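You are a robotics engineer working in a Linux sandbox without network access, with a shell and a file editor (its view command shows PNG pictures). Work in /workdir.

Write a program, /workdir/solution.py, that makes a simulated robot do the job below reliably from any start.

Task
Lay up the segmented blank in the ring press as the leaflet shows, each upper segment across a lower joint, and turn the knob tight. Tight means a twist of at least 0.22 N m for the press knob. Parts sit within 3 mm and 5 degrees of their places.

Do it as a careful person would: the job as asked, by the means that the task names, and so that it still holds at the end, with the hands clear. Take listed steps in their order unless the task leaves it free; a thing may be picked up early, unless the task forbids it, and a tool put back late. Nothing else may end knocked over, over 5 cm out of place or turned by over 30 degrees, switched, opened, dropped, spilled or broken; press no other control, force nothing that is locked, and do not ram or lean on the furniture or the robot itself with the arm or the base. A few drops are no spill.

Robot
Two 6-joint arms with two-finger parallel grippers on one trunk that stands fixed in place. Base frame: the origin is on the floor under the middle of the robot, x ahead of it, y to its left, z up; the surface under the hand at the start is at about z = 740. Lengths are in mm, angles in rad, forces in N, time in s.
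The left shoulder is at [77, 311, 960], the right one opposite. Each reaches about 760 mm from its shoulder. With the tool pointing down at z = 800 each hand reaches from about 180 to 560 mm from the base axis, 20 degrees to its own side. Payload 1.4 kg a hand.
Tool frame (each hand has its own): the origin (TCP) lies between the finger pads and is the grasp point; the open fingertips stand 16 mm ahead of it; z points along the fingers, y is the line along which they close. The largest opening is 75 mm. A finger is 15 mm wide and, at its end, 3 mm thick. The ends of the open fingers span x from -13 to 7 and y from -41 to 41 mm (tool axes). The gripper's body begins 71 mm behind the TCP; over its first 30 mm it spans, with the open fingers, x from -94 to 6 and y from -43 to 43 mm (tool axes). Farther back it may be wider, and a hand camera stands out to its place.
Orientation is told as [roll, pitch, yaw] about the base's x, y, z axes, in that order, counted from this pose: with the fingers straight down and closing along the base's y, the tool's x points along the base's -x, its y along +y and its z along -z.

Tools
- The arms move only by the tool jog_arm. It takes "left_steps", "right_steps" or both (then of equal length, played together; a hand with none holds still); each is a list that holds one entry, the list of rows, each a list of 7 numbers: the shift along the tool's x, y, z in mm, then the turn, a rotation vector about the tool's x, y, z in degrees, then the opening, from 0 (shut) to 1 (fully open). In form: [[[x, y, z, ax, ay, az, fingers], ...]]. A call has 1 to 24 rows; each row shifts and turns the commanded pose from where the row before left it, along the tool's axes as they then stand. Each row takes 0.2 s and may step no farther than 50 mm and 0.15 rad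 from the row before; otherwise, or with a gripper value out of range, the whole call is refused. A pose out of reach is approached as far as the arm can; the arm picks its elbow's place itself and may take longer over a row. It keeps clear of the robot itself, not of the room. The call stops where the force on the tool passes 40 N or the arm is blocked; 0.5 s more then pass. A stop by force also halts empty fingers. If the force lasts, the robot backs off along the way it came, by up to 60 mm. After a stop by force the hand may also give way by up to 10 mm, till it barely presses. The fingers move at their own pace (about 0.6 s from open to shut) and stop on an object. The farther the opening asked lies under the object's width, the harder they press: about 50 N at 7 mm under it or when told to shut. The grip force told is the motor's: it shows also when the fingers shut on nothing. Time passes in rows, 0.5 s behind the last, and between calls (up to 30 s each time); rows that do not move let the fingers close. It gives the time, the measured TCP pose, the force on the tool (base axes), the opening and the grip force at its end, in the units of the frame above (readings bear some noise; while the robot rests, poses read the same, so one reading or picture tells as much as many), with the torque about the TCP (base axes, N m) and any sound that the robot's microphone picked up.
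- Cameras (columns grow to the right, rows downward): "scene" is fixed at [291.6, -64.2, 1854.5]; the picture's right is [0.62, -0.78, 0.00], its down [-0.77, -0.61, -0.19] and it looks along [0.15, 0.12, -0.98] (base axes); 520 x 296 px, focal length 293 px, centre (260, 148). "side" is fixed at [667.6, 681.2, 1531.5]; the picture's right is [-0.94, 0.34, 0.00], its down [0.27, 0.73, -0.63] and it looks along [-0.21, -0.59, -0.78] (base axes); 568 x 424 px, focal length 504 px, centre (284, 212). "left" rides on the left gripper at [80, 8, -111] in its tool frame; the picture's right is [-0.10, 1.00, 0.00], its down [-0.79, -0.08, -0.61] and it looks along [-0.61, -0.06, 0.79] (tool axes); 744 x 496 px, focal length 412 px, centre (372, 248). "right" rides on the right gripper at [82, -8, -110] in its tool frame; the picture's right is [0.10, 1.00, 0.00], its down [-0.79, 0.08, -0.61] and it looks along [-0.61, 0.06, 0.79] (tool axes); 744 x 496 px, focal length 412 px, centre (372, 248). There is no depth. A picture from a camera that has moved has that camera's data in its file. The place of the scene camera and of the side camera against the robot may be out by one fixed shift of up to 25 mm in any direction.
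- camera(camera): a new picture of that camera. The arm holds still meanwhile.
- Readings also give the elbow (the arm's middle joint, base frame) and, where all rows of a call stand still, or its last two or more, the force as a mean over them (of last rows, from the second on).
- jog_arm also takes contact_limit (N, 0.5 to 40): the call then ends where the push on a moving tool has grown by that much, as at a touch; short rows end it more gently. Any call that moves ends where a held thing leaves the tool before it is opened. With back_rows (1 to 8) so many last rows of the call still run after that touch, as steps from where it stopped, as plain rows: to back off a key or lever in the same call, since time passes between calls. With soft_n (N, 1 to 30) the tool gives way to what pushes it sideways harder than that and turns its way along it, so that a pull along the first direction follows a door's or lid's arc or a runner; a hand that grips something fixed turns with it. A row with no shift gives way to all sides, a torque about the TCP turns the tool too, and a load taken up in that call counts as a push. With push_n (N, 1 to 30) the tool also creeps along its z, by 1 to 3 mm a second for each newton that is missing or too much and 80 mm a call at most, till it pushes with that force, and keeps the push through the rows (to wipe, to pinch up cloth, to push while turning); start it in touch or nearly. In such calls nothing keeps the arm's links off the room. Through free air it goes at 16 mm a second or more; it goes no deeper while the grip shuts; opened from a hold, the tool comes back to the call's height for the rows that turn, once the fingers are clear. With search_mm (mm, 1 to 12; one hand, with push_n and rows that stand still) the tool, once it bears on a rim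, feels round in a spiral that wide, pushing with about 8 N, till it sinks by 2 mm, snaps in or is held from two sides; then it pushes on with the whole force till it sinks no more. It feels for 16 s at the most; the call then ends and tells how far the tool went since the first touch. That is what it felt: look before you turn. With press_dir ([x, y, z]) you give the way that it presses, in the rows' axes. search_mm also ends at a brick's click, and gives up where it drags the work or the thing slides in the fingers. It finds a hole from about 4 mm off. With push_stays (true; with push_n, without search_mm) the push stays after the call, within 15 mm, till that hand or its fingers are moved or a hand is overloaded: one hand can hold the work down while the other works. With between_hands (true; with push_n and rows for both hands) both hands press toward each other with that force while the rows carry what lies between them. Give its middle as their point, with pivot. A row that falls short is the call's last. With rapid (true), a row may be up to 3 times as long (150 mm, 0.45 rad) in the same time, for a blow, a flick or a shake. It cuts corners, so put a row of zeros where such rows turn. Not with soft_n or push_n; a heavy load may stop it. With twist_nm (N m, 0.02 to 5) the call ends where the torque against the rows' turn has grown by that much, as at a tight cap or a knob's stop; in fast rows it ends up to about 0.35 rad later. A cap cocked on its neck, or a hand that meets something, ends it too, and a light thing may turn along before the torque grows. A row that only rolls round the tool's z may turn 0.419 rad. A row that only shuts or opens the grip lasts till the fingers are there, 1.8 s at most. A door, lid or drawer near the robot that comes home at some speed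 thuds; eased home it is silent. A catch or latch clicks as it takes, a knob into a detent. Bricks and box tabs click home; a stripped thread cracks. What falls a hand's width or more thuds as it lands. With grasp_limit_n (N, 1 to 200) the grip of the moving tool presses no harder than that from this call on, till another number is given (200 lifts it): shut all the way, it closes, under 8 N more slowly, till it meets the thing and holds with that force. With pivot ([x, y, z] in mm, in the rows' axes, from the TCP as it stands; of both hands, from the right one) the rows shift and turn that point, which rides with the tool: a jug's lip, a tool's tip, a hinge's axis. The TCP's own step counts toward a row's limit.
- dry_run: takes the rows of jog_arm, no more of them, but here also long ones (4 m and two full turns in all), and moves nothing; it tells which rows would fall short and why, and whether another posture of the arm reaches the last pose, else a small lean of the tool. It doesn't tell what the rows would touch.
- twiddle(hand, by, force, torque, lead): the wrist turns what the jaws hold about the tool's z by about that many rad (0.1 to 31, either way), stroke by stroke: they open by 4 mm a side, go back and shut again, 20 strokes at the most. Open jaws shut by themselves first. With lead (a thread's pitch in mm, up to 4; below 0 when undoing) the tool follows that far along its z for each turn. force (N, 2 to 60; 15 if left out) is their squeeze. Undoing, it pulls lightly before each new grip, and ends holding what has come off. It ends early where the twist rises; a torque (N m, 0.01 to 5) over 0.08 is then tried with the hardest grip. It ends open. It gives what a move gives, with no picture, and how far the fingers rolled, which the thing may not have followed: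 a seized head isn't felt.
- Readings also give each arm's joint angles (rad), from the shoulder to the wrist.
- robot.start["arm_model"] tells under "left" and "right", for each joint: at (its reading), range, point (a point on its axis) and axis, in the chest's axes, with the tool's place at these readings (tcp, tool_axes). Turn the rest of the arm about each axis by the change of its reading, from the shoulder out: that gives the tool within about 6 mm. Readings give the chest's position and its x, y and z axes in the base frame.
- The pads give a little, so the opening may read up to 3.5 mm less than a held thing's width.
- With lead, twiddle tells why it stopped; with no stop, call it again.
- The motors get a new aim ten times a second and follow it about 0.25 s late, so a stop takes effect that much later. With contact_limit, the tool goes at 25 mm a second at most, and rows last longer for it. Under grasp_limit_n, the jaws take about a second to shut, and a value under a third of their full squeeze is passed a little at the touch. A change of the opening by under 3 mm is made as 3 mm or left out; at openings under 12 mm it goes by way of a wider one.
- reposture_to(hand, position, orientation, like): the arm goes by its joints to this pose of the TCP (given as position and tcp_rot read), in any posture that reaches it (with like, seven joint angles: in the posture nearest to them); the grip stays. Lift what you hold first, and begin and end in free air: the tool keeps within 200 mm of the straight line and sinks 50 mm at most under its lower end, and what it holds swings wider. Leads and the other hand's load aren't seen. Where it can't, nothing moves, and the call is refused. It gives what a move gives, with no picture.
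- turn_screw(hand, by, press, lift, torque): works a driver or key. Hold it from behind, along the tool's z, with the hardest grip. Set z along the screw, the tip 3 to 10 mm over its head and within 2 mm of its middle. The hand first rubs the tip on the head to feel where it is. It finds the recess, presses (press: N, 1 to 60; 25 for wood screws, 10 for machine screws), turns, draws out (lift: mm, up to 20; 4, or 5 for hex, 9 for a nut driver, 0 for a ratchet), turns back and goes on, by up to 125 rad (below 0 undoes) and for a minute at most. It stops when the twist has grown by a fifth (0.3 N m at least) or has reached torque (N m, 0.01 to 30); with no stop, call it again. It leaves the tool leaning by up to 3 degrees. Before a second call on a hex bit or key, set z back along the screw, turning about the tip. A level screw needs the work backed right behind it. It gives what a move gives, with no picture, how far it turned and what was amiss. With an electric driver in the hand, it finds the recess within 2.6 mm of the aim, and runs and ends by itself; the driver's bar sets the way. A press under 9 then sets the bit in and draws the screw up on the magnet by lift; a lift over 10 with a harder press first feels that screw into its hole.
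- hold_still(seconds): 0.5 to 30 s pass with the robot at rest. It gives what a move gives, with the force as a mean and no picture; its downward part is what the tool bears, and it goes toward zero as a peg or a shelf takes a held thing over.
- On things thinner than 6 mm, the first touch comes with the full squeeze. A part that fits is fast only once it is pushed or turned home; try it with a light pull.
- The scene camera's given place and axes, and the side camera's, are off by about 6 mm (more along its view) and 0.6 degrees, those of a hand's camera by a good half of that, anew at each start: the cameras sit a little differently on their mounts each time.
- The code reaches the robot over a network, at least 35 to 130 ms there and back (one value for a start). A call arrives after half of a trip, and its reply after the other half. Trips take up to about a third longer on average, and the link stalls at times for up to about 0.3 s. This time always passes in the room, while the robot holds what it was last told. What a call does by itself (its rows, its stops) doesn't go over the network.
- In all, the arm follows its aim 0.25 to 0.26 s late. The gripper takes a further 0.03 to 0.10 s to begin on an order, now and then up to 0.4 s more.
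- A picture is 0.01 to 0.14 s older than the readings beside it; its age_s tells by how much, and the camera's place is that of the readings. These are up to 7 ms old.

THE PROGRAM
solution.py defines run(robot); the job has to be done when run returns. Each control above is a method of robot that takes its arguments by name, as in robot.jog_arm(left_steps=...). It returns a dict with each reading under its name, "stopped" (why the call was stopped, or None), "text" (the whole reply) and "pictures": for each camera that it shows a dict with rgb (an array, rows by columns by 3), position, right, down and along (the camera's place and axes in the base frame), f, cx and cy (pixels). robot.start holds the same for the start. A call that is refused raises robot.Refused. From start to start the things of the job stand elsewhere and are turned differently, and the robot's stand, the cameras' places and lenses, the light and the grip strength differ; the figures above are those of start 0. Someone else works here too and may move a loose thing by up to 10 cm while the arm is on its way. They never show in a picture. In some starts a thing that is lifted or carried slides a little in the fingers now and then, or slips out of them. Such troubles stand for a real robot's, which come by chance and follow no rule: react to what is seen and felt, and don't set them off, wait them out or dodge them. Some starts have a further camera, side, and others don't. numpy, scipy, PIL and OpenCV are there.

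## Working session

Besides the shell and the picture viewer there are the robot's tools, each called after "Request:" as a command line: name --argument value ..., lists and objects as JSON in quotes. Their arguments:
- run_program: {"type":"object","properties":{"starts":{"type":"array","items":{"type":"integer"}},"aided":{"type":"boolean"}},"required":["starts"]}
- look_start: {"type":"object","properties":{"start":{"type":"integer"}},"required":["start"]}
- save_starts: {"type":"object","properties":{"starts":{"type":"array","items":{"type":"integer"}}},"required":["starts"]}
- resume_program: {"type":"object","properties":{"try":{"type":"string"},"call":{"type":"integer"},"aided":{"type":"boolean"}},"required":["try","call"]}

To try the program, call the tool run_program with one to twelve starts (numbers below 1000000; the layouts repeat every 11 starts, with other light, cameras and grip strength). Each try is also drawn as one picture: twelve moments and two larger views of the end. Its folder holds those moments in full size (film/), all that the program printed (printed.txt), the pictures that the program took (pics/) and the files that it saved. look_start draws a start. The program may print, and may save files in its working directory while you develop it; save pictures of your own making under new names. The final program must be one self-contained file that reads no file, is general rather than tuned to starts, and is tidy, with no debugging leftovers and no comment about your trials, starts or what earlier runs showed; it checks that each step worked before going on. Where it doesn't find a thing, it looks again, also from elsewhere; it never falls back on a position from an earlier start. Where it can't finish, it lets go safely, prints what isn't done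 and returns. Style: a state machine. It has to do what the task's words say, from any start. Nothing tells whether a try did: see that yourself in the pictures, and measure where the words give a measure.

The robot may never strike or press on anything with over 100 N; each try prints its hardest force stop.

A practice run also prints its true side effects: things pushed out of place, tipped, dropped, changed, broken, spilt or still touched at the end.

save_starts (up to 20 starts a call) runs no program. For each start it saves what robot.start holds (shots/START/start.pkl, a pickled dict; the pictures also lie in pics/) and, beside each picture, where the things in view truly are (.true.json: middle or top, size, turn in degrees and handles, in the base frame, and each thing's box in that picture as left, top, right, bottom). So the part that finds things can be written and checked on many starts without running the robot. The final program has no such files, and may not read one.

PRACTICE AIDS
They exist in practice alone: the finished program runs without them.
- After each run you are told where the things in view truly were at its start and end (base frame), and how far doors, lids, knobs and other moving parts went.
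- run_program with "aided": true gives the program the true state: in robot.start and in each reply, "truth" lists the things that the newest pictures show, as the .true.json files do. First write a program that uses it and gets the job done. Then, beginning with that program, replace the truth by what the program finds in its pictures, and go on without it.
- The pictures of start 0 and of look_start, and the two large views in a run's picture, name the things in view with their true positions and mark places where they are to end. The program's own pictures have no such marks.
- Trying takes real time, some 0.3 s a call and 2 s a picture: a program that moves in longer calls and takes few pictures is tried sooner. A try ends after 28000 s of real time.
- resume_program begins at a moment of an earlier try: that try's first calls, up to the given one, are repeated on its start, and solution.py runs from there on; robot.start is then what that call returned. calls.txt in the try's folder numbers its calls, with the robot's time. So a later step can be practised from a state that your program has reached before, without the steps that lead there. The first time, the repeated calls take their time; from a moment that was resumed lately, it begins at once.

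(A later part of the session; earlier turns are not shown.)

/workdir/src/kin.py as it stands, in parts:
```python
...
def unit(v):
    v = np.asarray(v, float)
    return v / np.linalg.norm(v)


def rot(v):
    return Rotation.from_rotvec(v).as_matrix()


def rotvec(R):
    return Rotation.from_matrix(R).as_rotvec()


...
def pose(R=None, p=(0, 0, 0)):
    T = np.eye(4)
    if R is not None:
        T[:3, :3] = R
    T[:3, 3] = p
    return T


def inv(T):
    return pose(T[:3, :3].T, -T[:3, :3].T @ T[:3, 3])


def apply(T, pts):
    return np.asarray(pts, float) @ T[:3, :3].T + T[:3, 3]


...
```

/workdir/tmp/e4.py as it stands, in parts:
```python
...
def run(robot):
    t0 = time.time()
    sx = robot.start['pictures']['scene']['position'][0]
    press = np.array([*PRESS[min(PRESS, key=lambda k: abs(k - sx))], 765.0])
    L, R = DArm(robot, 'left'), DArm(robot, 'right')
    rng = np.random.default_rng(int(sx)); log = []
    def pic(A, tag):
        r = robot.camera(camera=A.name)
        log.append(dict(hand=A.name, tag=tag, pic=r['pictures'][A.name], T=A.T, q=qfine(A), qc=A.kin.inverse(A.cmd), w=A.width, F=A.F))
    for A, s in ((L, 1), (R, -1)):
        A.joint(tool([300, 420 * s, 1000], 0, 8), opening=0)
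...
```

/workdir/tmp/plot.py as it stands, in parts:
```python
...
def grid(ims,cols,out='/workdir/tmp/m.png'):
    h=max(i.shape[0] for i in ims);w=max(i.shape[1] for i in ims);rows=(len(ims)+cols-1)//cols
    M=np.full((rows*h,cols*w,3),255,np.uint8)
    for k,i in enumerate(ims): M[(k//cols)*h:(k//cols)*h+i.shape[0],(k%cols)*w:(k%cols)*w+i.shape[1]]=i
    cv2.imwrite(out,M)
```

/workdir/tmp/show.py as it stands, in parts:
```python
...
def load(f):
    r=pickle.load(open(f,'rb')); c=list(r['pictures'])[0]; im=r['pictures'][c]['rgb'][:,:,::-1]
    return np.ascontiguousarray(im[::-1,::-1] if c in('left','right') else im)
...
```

View /workdir/tmp/m.png

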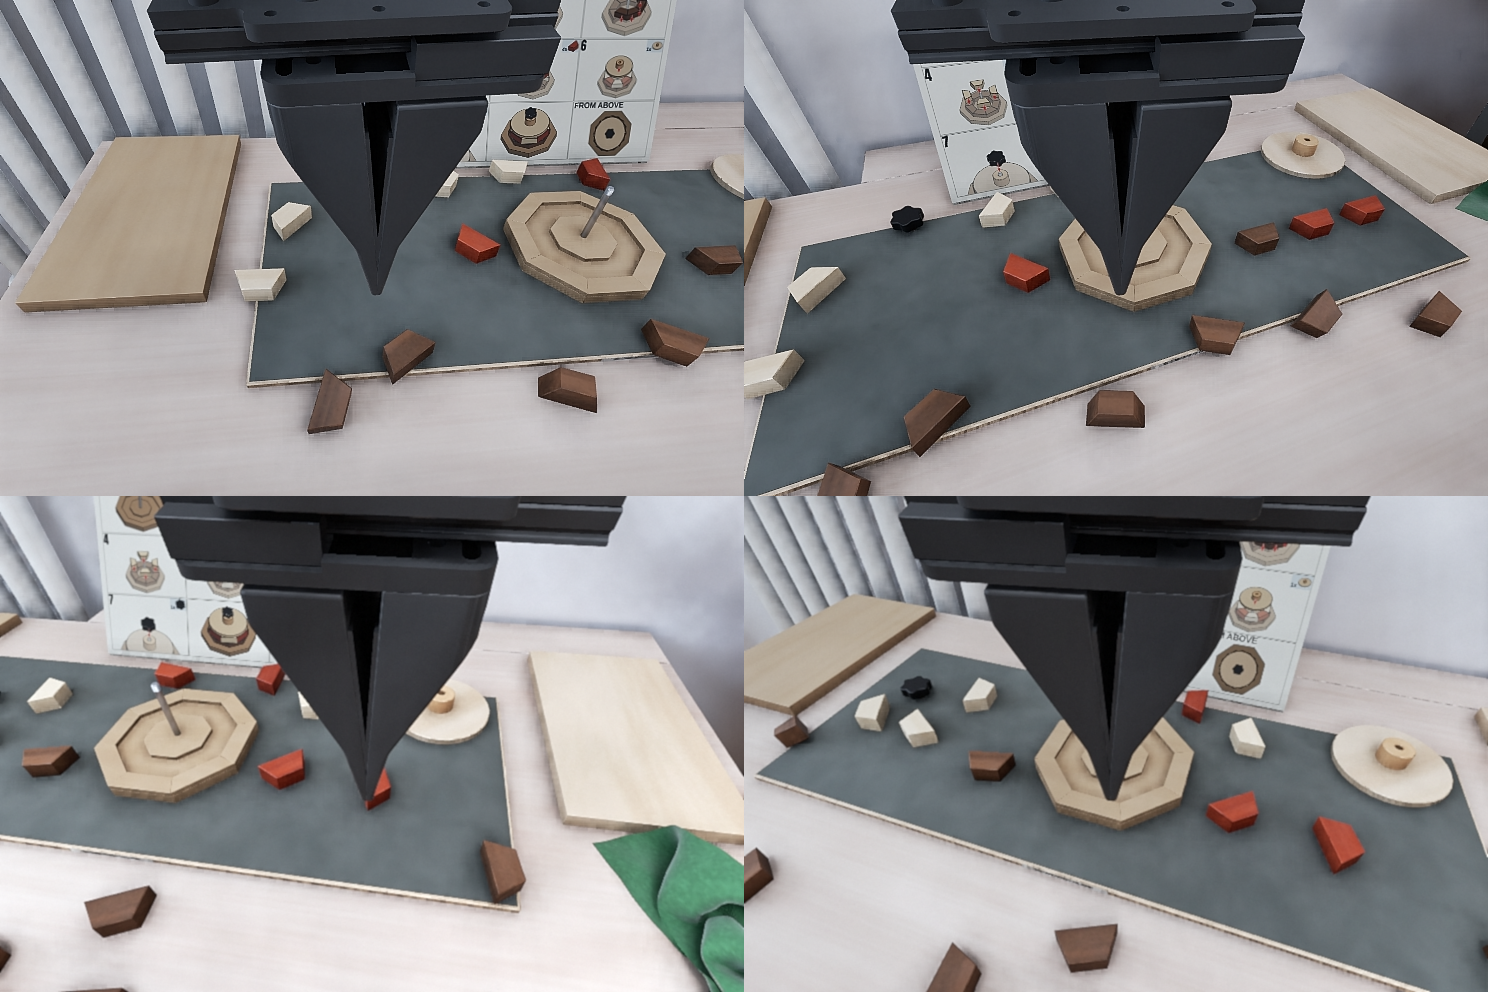

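View /workdir/tmp/m2.png

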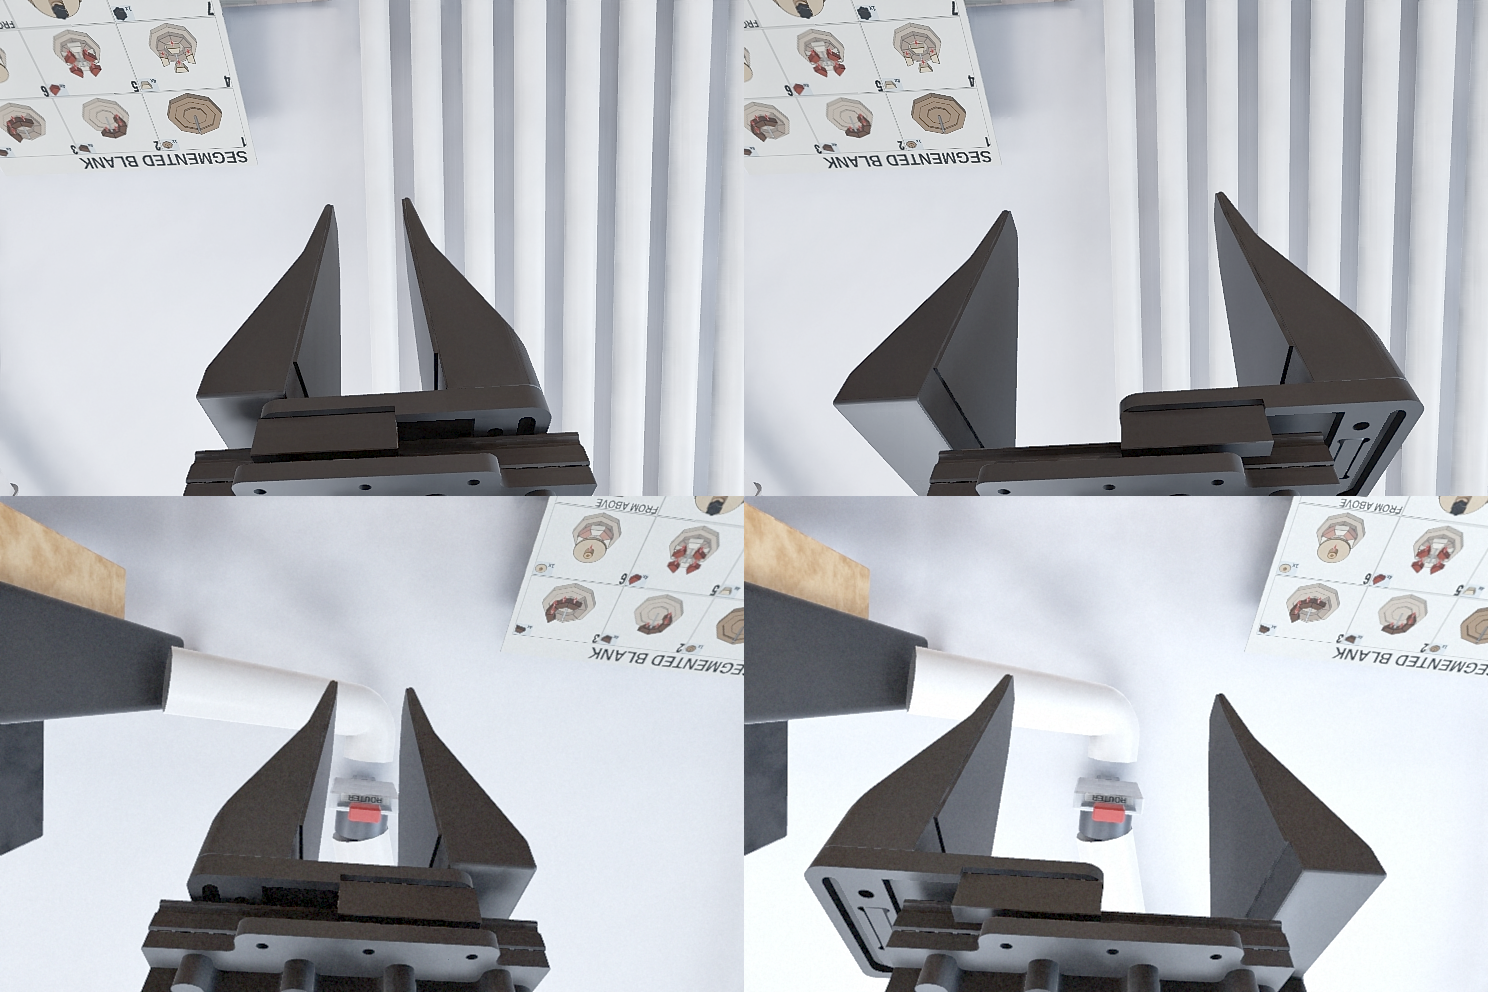

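```bash
cd /workdir; cat > src/vis.py <<'E'
import cv2
from scipy.spatial import ConvexHull


# --------------------------------------------------------------------------- shapes

class Solid:
    """A convex body: the points p with normals @ p <= limits."""

    def __init__(self, corners):
        self.corners = np.asarray(corners, float)
        planes = np.unique(np.round(ConvexHull(self.corners).equations, 6), axis=0)
        self.normals, self.limits = planes[:, :3], -planes[:, 3]
        self.middle = self.corners.mean(0)
        self.radius = np.linalg.norm(self.corners - self.middle, axis=1).max()

    def hides(self, eye, pts, grow):
        room = self.limits + grow - self.normals @ eye
        rate = (pts - eye) @ self.normals.T
        t = room / np.where(np.abs(rate) < 1e-9, 1e-9, rate)
        enter = np.where(rate < 0, t, 0.0).max(1)
        leave = np.where(rate < 0, 1.0, t).min(1)
        return enter < np.minimum(leave, 1.0)

    def distance(self, pts):
        """At most the true distance; below zero inside."""
        return (pts @ self.normals.T - self.limits).max(-1)


def polygon(radius, n, z, turn=0.0):
    a = turn + 2 * math.pi * np.arange(n) / n
    return np.c_[radius * np.cos(a), radius * np.sin(a), np.full(n, float(z))]


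def loop(pts):
    return np.stack([pts, np.roll(pts, -1, 0)], 1)


def prism(radius, n, z0, z1):
    return Solid(np.r_[polygon(radius, n, z0), polygon(radius, n, z1)])


def box(x, y, z):
    return Solid([(a, b, c) for a in x for b in y for c in z])


class Shape:
    """Solids that hide things, sharp edges, and upright cylinders (radius, z0, z1) with a view-dependent outline."""

    def __init__(self, solids, edges, cylinders=()):
        self.solids, self.edges, self.cylinders = solids, np.asarray(edges, float), cylinders
        self.corners = np.concatenate([s.corners for s in solids])

    def outline(self, eye):
        edges = [self.edges]
        for radius, z0, z1 in self.cylinders:
            spread = math.acos(min(1.0, radius / max(math.hypot(eye[0], eye[1]), 1e-6)))
            for a in math.atan2(eye[1], eye[0]) + np.array([-spread, spread]):
                x, y = radius * math.cos(a), radius * math.sin(a)
                edges.append([[(x, y, z0), (x, y, z1)]])
        return np.concatenate(edges)


def hidden(eye, pts, bodies):
    """Which points lie behind any of the bodies, given as (solids, pose, growth)."""
    out = np.zeros(len(pts), bool)
    for solids, T, grow in bodies:
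        Ti = inv(T)
        e, p = apply(Ti, eye), apply(Ti, pts)
        for s in solids:
            out |= s.hides(e, p, grow)
    return out


# --------------------------------------------------------------------------- pictures

class View:
    """A picture with its camera's pose T (x right, y down, z along)."""
    BINS = 8

    def __init__(self, picture, T=None):
        self.rgb = np.ascontiguousarray(picture["rgb"], np.uint8)
        self.f = picture["f"]
        self.centre = np.array([picture["cx"], picture["cy"]]) - 0.5
        self.size = np.array(self.rgb.shape[1::-1])
        if T is None:
            R = np.c_[picture["right"], picture["down"], picture["along"]]
            T = pose(Rotation.from_matrix(R).as_matrix(), picture["position"])
        self.T = T
        self.smooth = cv2.GaussianBlur(self.rgb.astype(np.float32), (0, 0), 0.7)
        self.blockers = []
        self._maps = None

    @property
    def eye(self):
        return self.T[:3, 3]

    def pixels(self, cam_pts):
        return cam_pts[..., :2] / np.maximum(cam_pts[..., 2:], 1e-3) * self.f + self.centre

    def project(self, pts):
        return self.pixels(apply(inv(self.T), pts))

    def rays(self, uv):
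        d = (np.asarray(uv, float) - self.centre) / self.f
        return np.concatenate([d, np.ones(d.shape[:-1] + (1,))], -1) @ self.T[:3, :3].T

    def on_plane(self, uv, z):
        d = self.rays(uv)
        return self.eye + d * ((z - self.eye[2]) / np.minimum(d[..., 2:], -1e-3))

    def inside(self, uv, border=3):
        return ((uv > border) & (uv < self.size - 1 - border)).all(-1)

    def sample(self, uv, image=None):
        flat = np.asarray(uv, np.float32).reshape(len(uv), -1, 2)
        image = self.smooth if image is None else image
        got = cv2.remap(image, flat[..., 0], flat[..., 1], cv2.INTER_LINEAR, borderMode=cv2.BORDER_REPLICATE)
        return got.reshape(np.shape(uv)[:-1] + image.shape[2:])

    def edge_maps(self):
        """For each direction, how much of an edge there is across it near each pixel (0 to 1)."""
        if self._maps is None:
            gx = cv2.Sobel(self.smooth, cv2.CV_32F, 1, 0, scale=0.125)
            gy = cv2.Sobel(self.smooth, cv2.CV_32F, 0, 1, scale=0.125)
            mean = np.full((1, 3), 1 / 3, np.float32)
            xx, xy, yy = (cv2.transform(m, mean) for m in (gx * gx, gx * gy, gy * gy))
            self._maps = []
            for k in range(self.BINS):
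                c, s = math.cos(k * math.pi / self.BINS), math.sin(k * math.pi / self.BINS)
                across = c * c * xx + 2 * c * s * xy + s * s * yy
                g = np.sqrt(np.maximum(across - 3.0 * (xx + yy - across), 0))
                self._maps.append(cv2.dilate(g / (g + 5.0), np.ones((3, 3), np.uint8)))
        return self._maps


class Outline:
    """Points along those edges of a shape that a view can see."""

    def __init__(self, view, shape, T, others=(), step=4.0):
        C = inv(view.T) @ T
        eye = inv(C)[:3, 3]
        edges = shape.outline(eye)
        ends = apply(C, edges)
        uv = view.pixels(ends)
        length = np.linalg.norm(uv[:, 1] - uv[:, 0], axis=1)
        n = np.where(ends[:, :, 2].min(1) > 15, np.clip(np.round(length / step), 1, 150), 0).astype(int)
        line = np.repeat(np.arange(len(edges)), n)
        t = (np.arange(n.sum()) - np.repeat(np.cumsum(n) - n, n) + 0.5) / n[line]
        along = edges[line, 1] - edges[line, 0]
        pts = edges[line, 0] + along * t[:, None]
        keep = ~hidden(eye, pts, [(shape.solids, np.eye(4), -0.12)])
        self.possible = int(keep.sum())
        keep &= view.inside(view.pixels(apply(C, pts)))
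        keep[keep] = ~hidden(view.eye, apply(T, pts[keep]), list(others) + view.blockers)
        self.view, self.pts, self.line = view, pts[keep], line[keep]
        self.along = along[keep] / np.linalg.norm(along[keep], axis=1, keepdims=True)

    def __len__(self):
        return len(self.pts)

    def seen_at(self, T):
        """Pixels, edge normals in the picture, and camera-frame points."""
        C = inv(self.view.T) @ T
        p = apply(C, self.pts)
        uv = self.view.pixels(p)
        d = self.view.pixels(p + 0.1 * self.along @ C[:3, :3].T) - uv
        d /= np.maximum(np.linalg.norm(d, axis=1, keepdims=True), 1e-9)
        return uv, np.c_[-d[:, 1], d[:, 0]], p

    def match(self, T, reach):
        """For each point the offset (px) of the likeliest picture edge within reach, and its strength (0 to 1)."""
        uv, normal, _ = self.seen_at(T)
        steps = np.arange(-math.ceil(reach) - 1.0, math.ceil(reach) + 1.25, 0.5)
        side = np.c_[normal[:, 1], -normal[:, 0]]
        spots = uv[:, None, None] + normal[:, None, None] * steps[None, :, None, None]
        spots = spots + side[:, None, None] * np.array([-1.5, 0.0, 1.5])[None, None, :, None]
        profile = self.view.sample(spots).mean(2)
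        g = np.sqrt(((profile[:, 2:] - profile[:, :-2]) ** 2).mean(2))
        a, b, c = g[:, :-2], g[:, 1:-1], g[:, 2:]
        offset = steps[2:-2] + 0.25 * np.clip((a - c) / np.minimum(a - 2 * b + c, -1e-6), -1, 1)
        strength = np.where((b >= a) & (b > c), b * b / (b * b + 16.0), 0.0)
        best = (strength * np.sqrt(b) * np.exp(-1.5 * (offset / reach) ** 2)).argmax(1)
        rows = np.arange(len(uv))
        return offset[rows, best], strength[rows, best]

    def slopes(self, T):
        """How the points move along their normals with a shift and a turn of the shape (its own axes)."""
        uv, normal, p = self.seen_at(T)
        v = self.view
        g = np.c_[normal * v.f, -((uv - v.centre) * normal).sum(1)] / p[:, 2:]
        g = g @ (v.T[:3, :3].T @ T[:3, :3])
        return np.c_[g, np.cross(self.pts, g)]

    def shift_scores(self, T, reach):
        """Mean edge evidence for every shift of the outline by up to reach pixels."""
        uv, normal, _ = self.seen_at(T)
        maps, (w, h) = self.view.edge_maps(), self.view.size
        bins = np.round(np.arctan2(normal[:, 1], normal[:, 0]) / math.pi * View.BINS).astype(int) % View.BINS
        total = np.zeros((2 * reach + 1, 2 * reach + 1), np.float32)
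        for (u, v), k in zip(np.round(uv).astype(int).tolist(), bins.tolist()):
            u0, u1, v0, v1 = max(u - reach, 0), min(u + reach + 1, w), max(v - reach, 0), min(v + reach + 1, h)
            if u0 < u1 and v0 < v1:
                total[v0 - v + reach:v1 - v + reach, u0 - u + reach:u1 - u + reach] += maps[k][v0:v1, u0:u1]
        return total / max(len(uv), 1)


def nudged(T, step):
    return T @ pose(rot(step[3:]), step[:3])


def difference(T, goal):
    """The step, in the axes of T, that leads to goal."""
    D = inv(T) @ goal
    return np.r_[D[:3, 3], rotvec(D[:3, :3])]


def belief(T, axes, shift_sd, turn_sd):
    """Information matrix, in the axes of T, of standard deviations (mm, degrees) along the given axes."""
    R = T[:3, :3].T @ axes
    out = np.zeros((6, 6))
    out[:3, :3] = R @ np.diag(1 / np.square(np.broadcast_to(shift_sd, 3))) @ R.T
    out[3:, 3:] = R @ np.diag(1 / np.square(np.radians(np.broadcast_to(turn_sd, 3)))) @ R.T
    return out


class Fit:
    """A pose found from edges: quality is the share of the seen outline that lies on picture edges."""

    def __init__(self, T, quality=0.0, seen=0.0, count=0, information=None):
        self.T, self.quality, self.seen, self.count, self.information = T, quality, seen, count, information


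def fit_edges(view, shape, T, prior, others=(), reaches=(5, 4, 3, 2.2, 1.6, 1.6), step=4.0, expected=None):
    """Refines the pose T of a shape; prior is the information that holds it to the expected pose."""
    expected = T if expected is None else expected
    outline = None
    for i, reach in enumerate(reaches):
        if i % 2 == 0:
            outline = Outline(view, shape, T, others, step)
        if len(outline) < 8:
            return Fit(T)
        offset, strength = outline.match(T, reach)
        J = outline.slopes(T)
        pull, move = difference(T, expected), np.zeros(6)
        for scale in (0.8 * reach, 0.5 * reach, 0.35 * reach):
            w = strength / (1 + ((offset - J @ move) / scale) ** 2) ** 2 * step / 4.0
            information = J.T @ (J * w[:, None])
            move = np.linalg.solve(information + prior, J.T @ (w * offset) + prior @ pull)
        T = nudged(T, move)
    quality = float((strength * np.exp(-0.5 * ((offset - J @ move) / 0.7) ** 2)).mean())
    return Fit(T, quality, len(outline) / max(outline.possible, 1), len(outline), information)
E
cat > tmp/dev.py <<'E'
import sys,os,pickle,glob,time,json
sys.path.insert(0,'/workdir/tmp')
from plot import panel,grid
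def use(*names):
    g=sys._getframe(1).f_globals
    for n in names: exec(compile(open(f'/workdir/src/{n}.py').read(),f'/workdir/src/{n}.py','exec'),g)
import numpy as np,cv2
np.set_printoptions(precision=2,suppress=True,linewidth=200)
def canvas(view,sc=1): return cv2.resize(np.ascontiguousarray(view.rgb[:,:,::-1]),None,fx=sc,fy=sc,interpolation=cv2.INTER_CUBIC)
def dots(im,uv,sc=1,col=(0,255,0),r=1):
    for p in np.reshape(uv,(-1,2)):
        if np.abs(p).max()<5000: cv2.circle(im,tuple(int(round(((x+.5)*sc-.5)*16)) for x in p),int(r*16*.8),col,-1,cv2.LINE_AA,4)
def flip(im): return np.ascontiguousarray(im[::-1,::-1])
E
python3 - <<'E'
import sys;sys.path.insert(0,'/workdir/tmp')
from dev import *
use('kin','vis')
log=pickle.load(open(f'/workdir/runs/008_start0/cal.pkl','rb'))
S=[l for l in log if l['tag']=='finger']
for i in (0,4):
  l=S[i+3];v=View(l['pic']);print(inv(l['T'])@v.T)
v=View(S[3]['pic']);v.T=inv(S[3]['T'])@v.T
def tri(a,b,sg):
    r1,r2=v.rays(a),v.rays((b[0]-744,b[1]));d=np.array([0,sg*(75-25.1)/2,0])
    x=np.linalg.lstsq(np.c_[r2,-r1],d,rcond=None)[0];return v.eye+r2*x[0]-[0,sg*37.5,0]
for n,a,b,s in [('tip',(330,205),(1007,211),-1),('root',(197,396),(834,402),-1),('knee',(203,373),(841,378),-1),('knee2',(307,246),(976,252),-1),('in',(293,362),(933,368),-1),('tip',(406,198),(1220,192),1),('knee2',(432,241),(1259,234),1),('in',(437,353),(1293,346),1),('plate',(551,412),(1424,403),1),('k',(540,383),(1409,376),1)]: print(n,tri(a,b,s))
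V=[l for l in log if l['tag']=='view']
grid([flip(canvas(View(l['pic']),.5)) for l in V[:16]],4)
E
```

```text
[[  -0.1    -0.79   -0.61   80.88]
 [   1.     -0.08   -0.06    7.41]
 [   0.     -0.61    0.79 -109.86]
 [   0.      0.      0.      1.  ]]
[[   0.1    -0.79   -0.61   81.87]
 [   1.      0.08    0.06   -8.21]
 [  -0.     -0.61    0.79 -108.84]
 [   0.      0.      0.      1.  ]]
tip [ 2.89 -2.89 18.09]
root [  2.77 -26.68 -57.76]
knee [  6.18 -25.36 -53.9 ]
knee2 [ 1.82 -8.8  -4.14]
in [  3.42  -5.94 -50.55]
tip [ 3.35 -0.28 18.23]
knee2 [ 4.17  5.88 -9.23]
in [  3.52   2.27 -50.55]
plate [  1.55  23.16 -64.58]
k [  3.44  22.37 -59.65]
```

View /workdir/tmp/m.png

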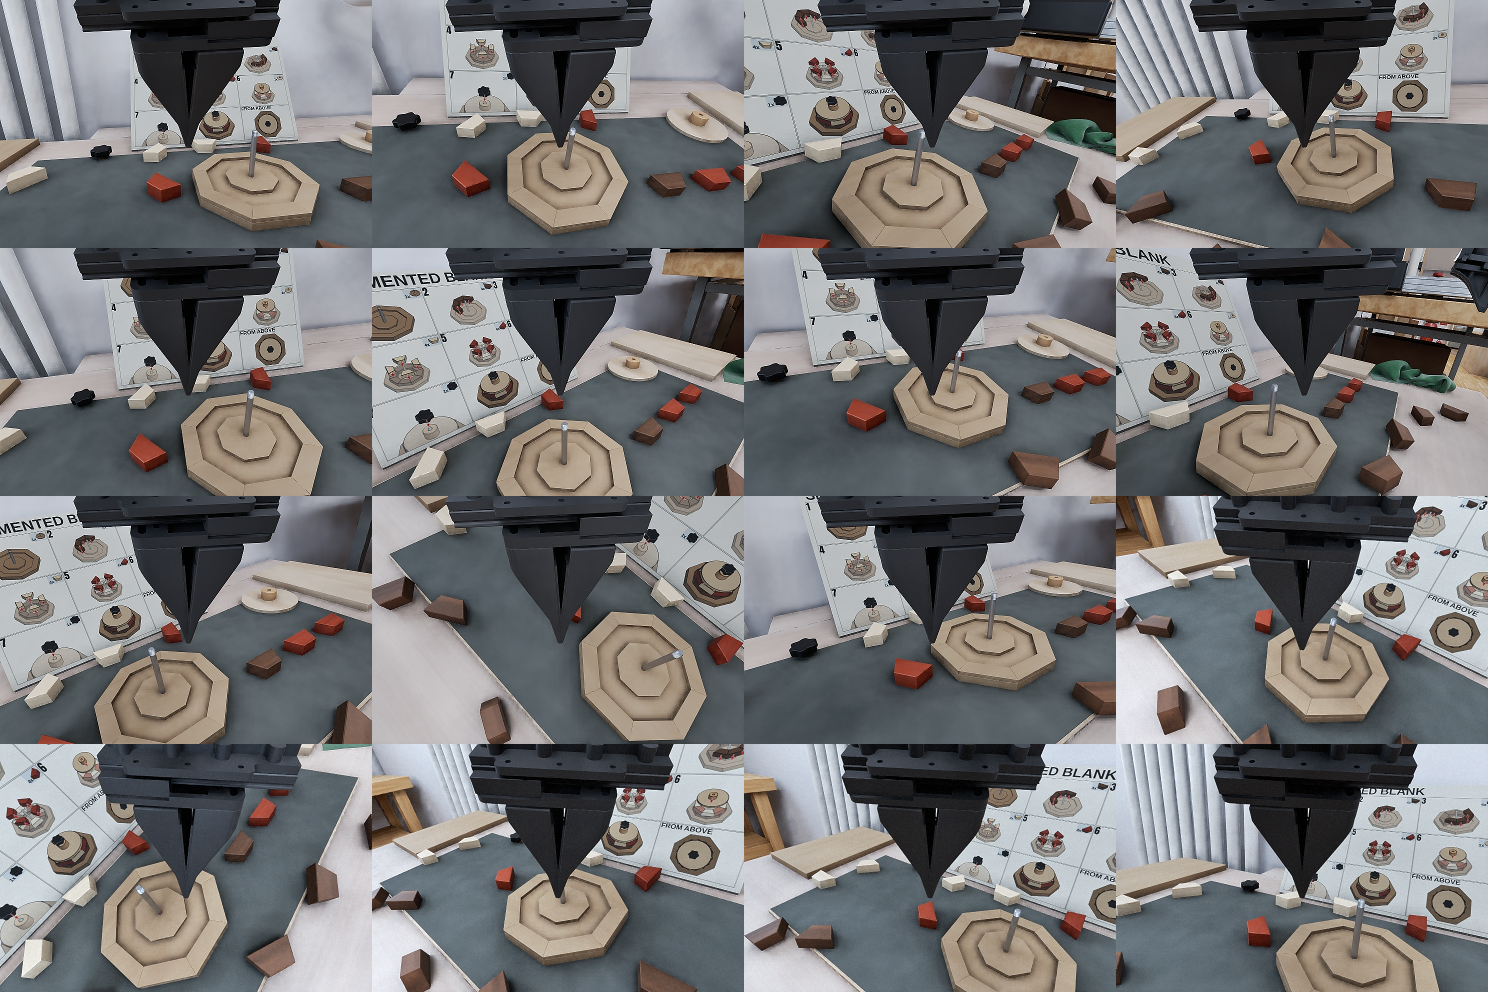

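```bash
cd /workdir; cat > tmp/c1.py <<'E'
import sys;sys.path.insert(0,'/workdir/tmp')
from dev import *
use('kin','vis')
C8=math.cos(math.pi/8)
def press_shape(d):
    Ro,H,ao,fl,ai,Hi,rr,top,z0=d
    o,i,isl=polygon(Ro,8,H),polygon(ao/C8,8,H),polygon(ai/C8,8,Hi)
    low=lambda p,z:np.c_[p[:,:2],np.full(len(p),z)]
    solids=[prism(Ro,8,z0,fl),prism(ai/C8,8,fl-1,Hi),prism(rr,12,fl,top)]
    for k in range(8):
        q=np.array([o[k],o[(k+1)%8],i[k],i[(k+1)%8]]);solids.append(Solid(np.r_[q,low(q,fl-1)]))
    edges=np.concatenate([loop(o),loop(i),loop(isl),loop(low(o,z0)),loop(low(i,fl)),loop(low(isl,fl)),np.stack([o,low(o,z0)],1)])
    return Shape(solids,edges,[(rr,Hi+2,top-4)])
def gripper(w):
    out=[box((-94,6),(-44,44),(-130,-66))]
    for s in (1,-1):
        P=[(x,s*(w/2+y),z) for xs,ys,z in (((-4,5),(0,3),16),((-14,6),(0,9),-7),((-70,6),(0,26),-54),((-75,6),(0,26),-70)) for x in xs for y in ys]
        out.append(Solid(P))
    return out
def find(view,shape,T,reach,rolls,scales):
    best=[]
    c=apply(inv(view.T)@T,[0,0,15.])
    O=Outline(view,shape,T,step=8)
    for r in rolls:
        for s in scales:
            D=pose(None,c*s)@pose(rot(unit(c)*math.radians(r)))@pose(None,-c)
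            T1=view.T@D@inv(view.T)@T
            S=O.shift_scores(T1,reach);v,u=np.unravel_index(S.argmax(),S.shape)
            uv=view.pixels(c);a=unit(view.rays(uv));b=unit(view.rays(uv+[u-reach,v-reach]))
            D=pose(None,view.eye)@pose(rot(np.cross(a,b)))@pose(None,-view.eye)
            best.append((S.max(),D@T1))
    best.sort(key=lambda b:-b[0])
    F=[fit_edges(view,shape,b[1],belief(b[1],np.eye(3),30,5),reaches=(8,6,5,4,3,2.2,1.6,1.6)) for b in best[:3]]
    return max(F,key=lambda f:f.quality)
if __name__=='__main__':
    d=np.array([88,17,66.5,11.5,36,16,4,94,0.])
    shape=press_shape(d);data=[]
    for s,p in ((0,(570,0)),(2,(573,146)),(5,(570,-50))):
        for l in pickle.load(open(f'/workdir/runs/008_start{s}/cal.pkl','rb')):
            if l['tag']=='finger': continue
            v=View(l['pic']);v.blockers=[(gripper(l['w']),l['T'],3.0)]
            P=pose(None,[*p,749]);f=find(v,shape,P,50,(-4,0,4),(.95,1,1.05));v._maps=None
            l.update(start=s,P=P,fit=f.T,quality=f.quality,Tcam=v.T);data.append((l,v))
    print(np.array([l['quality'] for l,v in data]))
    for it in range(7):
        H=np.zeros((9,9));g=np.zeros(9);shape=press_shape(d);dS=[press_shape(d+np.eye(9)[k]*.01) for k in range(9)]
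        for l,v in data:
            if l['quality']<0.3: continue
            reach=[5,4,3,3,2,2,1.6][it]
            f=fit_edges(v,shape,l['fit'],belief(l['fit'],np.eye(3),30,5),reaches=(reach,reach));l['fit']=T=f.T;l['quality']=f.quality
            O=Outline(v,shape,T);off,st=O.match(T,reach);J=O.slopes(T);eye=apply(inv(T),v.eye);E=shape.outline(eye)
            t=np.linalg.norm(O.pts-E[O.line,0],axis=1)/np.linalg.norm(E[O.line,1]-E[O.line,0],axis=1)
            Jd=np.stack([(((D:=(s_.outline(eye)-E)/.01)[O.line,0]*(1-t[:,None])+D[O.line,1]*t[:,None])*J[:,:3]).sum(1) for s_ in dS],1)
            w=st/(1+(off/(.5*reach))**2)**2
            A=J.T@(J*w[:,None]);B=J.T@(Jd*w[:,None]);Ai=np.linalg.inv(A)
            H+=Jd.T@(Jd*w[:,None])-B.T@Ai@B;g+=Jd.T@(w*off)-B.T@Ai@(J.T@(w*off))
        fix=np.zeros(9);fix[[0,7,8]]=1e9
        d=d+np.linalg.solve(H+np.diag(fix+1),g);print(d,np.mean([l['quality'] for l,v in data]))
    print(np.array([l['quality'] for l,v in data]))
    pickle.dump([l for l,v in data],open('/workdir/tmp/cal.pkl','wb'))
    ims=[]
    for l,v in [data[4],data[26]]:
        im=canvas(v,3);uv=Outline(v,shape,l['fit']).seen_at(l['fit'])[0];dots(im,uv,3);a=np.maximum(uv.min(0)*3-20,0).astype(int);b=(uv.max(0)*3+20).astype(int);ims.append(flip(im[a[1]:b[1],a[0]:b[0]]))
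    grid(ims,2)
E
time python3 tmp/c1.py
```

```text
[0.37 0.31 0.29 0.27 0.25 0.29 0.27 0.3  0.26 0.26 0.3  0.24 0.3  0.26 0.27 0.25 0.24 0.24 0.34 0.29 0.27 0.25 0.24 0.29 0.29 0.3  0.27 0.32 0.27 0.28 0.3  0.33 0.22 0.24 0.26 0.24 0.25 0.24 0.24
 0.24 0.23 0.25 0.28 0.24 0.23 0.24 0.21 0.22 0.22 0.37 0.32 0.27 0.27 0.31 0.29 0.3  0.31 0.3  0.3  0.29 0.28 0.23 0.33 0.31 0.26 0.25 0.26 0.23 0.26 0.29 0.27 0.26 0.25 0.26 0.27 0.25 0.24 0.24
 0.23 0.22 0.35 0.22 0.24 0.27 0.27 0.28 0.24 0.25 0.25 0.26 0.24 0.27 0.26]
[88.   16.25 65.96 11.27 35.87 15.53  3.83 94.    0.  ] 0.262980170186966
[88.   15.55 65.33 10.95 35.61 15.15  3.73 94.    0.  ] 0.26459227256277845
[88.   15.2  65.03 10.76 35.53 14.99  3.74 94.    0.  ] 0.26598668997449293
[88.   14.83 64.65 10.54 35.45 14.8   3.72 94.    0.  ] 0.2664403616165657
[88.   14.72 64.49 10.43 35.39 14.7   3.73 94.    0.  ] 0.2678592968131616
[88.   14.58 64.28 10.29 35.34 14.58  3.73 94.    0.  ] 0.26838882701854216
[88.   14.5  64.08 10.19 35.28 14.54  3.73 94.    0.  ] 0.2687840600384675
[0.44 0.22 0.29 0.27 0.25 0.29 0.27 0.3  0.26 0.26 0.3  0.24 0.26 0.26 0.27 0.25 0.24 0.24 0.42 0.29 0.27 0.25 0.24 0.29 0.29 0.3  0.27 0.28 0.27 0.28 0.28 0.42 0.22 0.24 0.26 0.24 0.25 0.24 0.24
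 0.24 0.23 0.25 0.28 0.24 0.23 0.24 0.21 0.22 0.22 0.41 0.27 0.27 0.27 0.28 0.29 0.26 0.28 0.3  0.3  0.29 0.28 0.23 0.35 0.26 0.26 0.25 0.26 0.23 0.26 0.29 0.27 0.26 0.25 0.26 0.27 0.25 0.24 0.24
 0.23 0.22 0.45 0.22 0.24 0.27 0.27 0.28 0.24 0.25 0.25 0.26 0.24 0.27 0.26]
real	0m13.088s
user	0m12.046s
sys	0m1.220s
```

View /workdir/tmp/m.png

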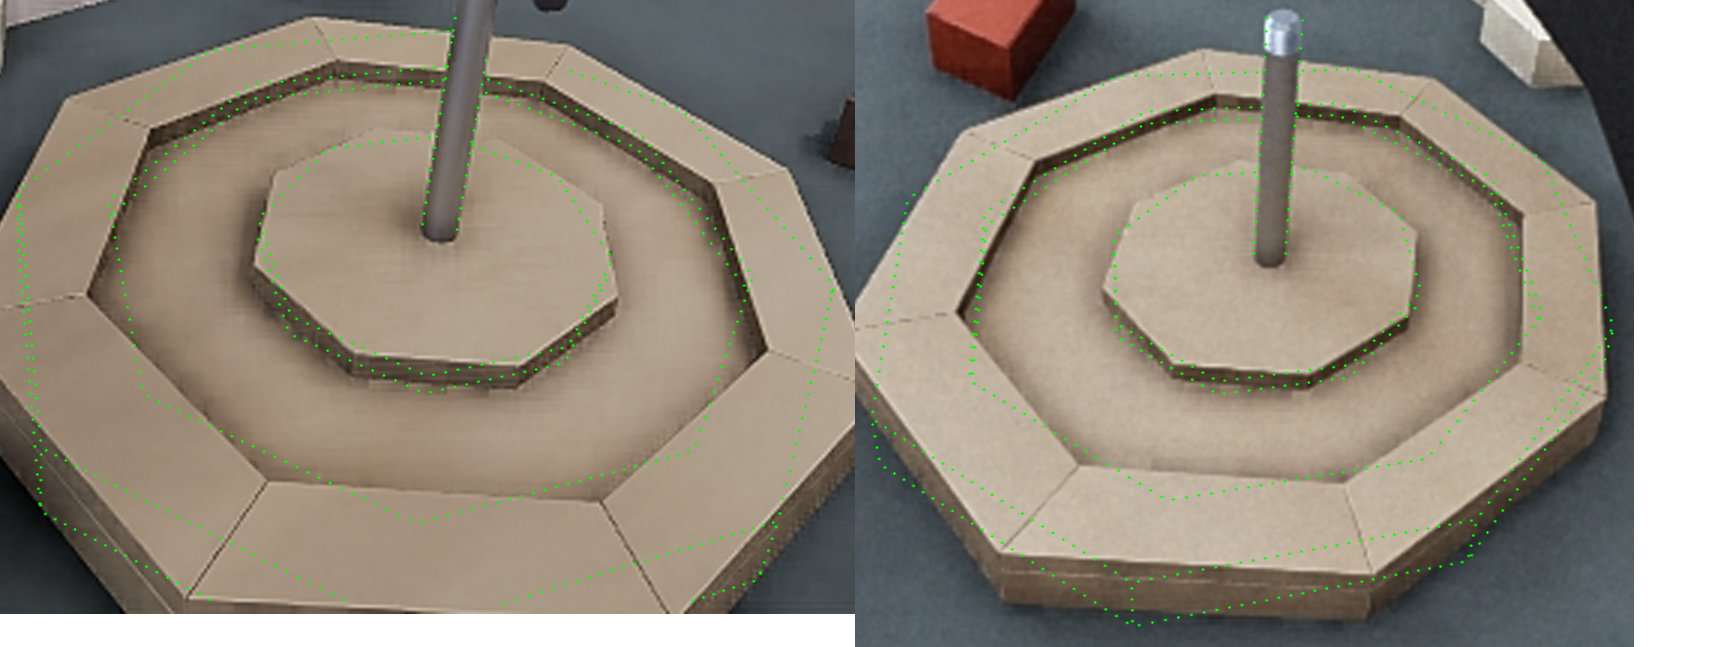

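```bash
cd /workdir; sed -i 's|o,i,isl=polygon(Ro,8,H),polygon(ao/C8,8,H),polygon(ai/C8,8,Hi)|o,i,isl=[polygon(r/C8,8,h,math.pi/8) for r,h in ((Ro,H),(ao,H),(ai,Hi))]|; s|solids=\[prism(Ro,8,z0,fl),prism(ai/C8,8,fl-1,Hi),|solids=[Solid(np.r_[low(o,z0),low(o,fl)]),Solid(np.r_[isl,low(isl,fl-1)]),|; s|d=np.array(\[88,17,66.5,11.5,36,16,4,94,0.\])|d=np.array([88,18,67,12,35.5,17,4,94,0.])|' tmp/c1.py; python3 tmp/c1.py | tail -10
```

```text
[88.   16.91 66.57 11.45 36.49 16.25  3.92 94.    0.  ] 0.6730701817854141
[88.   16.87 66.54 11.23 37.03 16.59  3.92 94.    0.  ] 0.7957720822245912
[88.   16.87 66.53 11.19 37.15 16.68  3.93 94.    0.  ] 0.8615678475478121
[88.   16.87 66.53 11.19 37.17 16.7   3.93 94.    0.  ] 0.8670303344302447
[88.   16.86 66.51 11.19 37.18 16.7   3.94 94.    0.  ] 0.8691597394208329
[88.   16.86 66.51 11.19 37.18 16.7   3.94 94.    0.  ] 0.8692234560889956
[88.   16.86 66.51 11.19 37.19 16.7   3.94 94.    0.  ] 0.8697663470698258
[0.87 0.79 0.86 0.92 0.9  0.88 0.92 0.91 0.9  0.89 0.9  0.89 0.87 0.9  0.9  0.9  0.9  0.9  0.85 0.81 0.86 0.9  0.89 0.89 0.88 0.87 0.9  0.93 0.89 0.87 0.92 0.81 0.81 0.84 0.88 0.82 0.88 0.87 0.85
 0.89 0.87 0.81 0.85 0.89 0.84 0.85 0.85 0.86 0.86 0.85 0.89 0.87 0.88 0.91 0.85 0.88 0.91 0.88 0.9  0.88 0.83 0.85 0.82 0.87 0.87 0.84 0.85 0.87 0.86 0.88 0.85 0.88 0.87 0.86 0.84 0.87 0.87 0.87
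 0.87 0.86 0.81 0.85 0.87 0.88 0.88 0.85 0.85 0.87 0.87 0.87 0.85 0.86 0.86]
```

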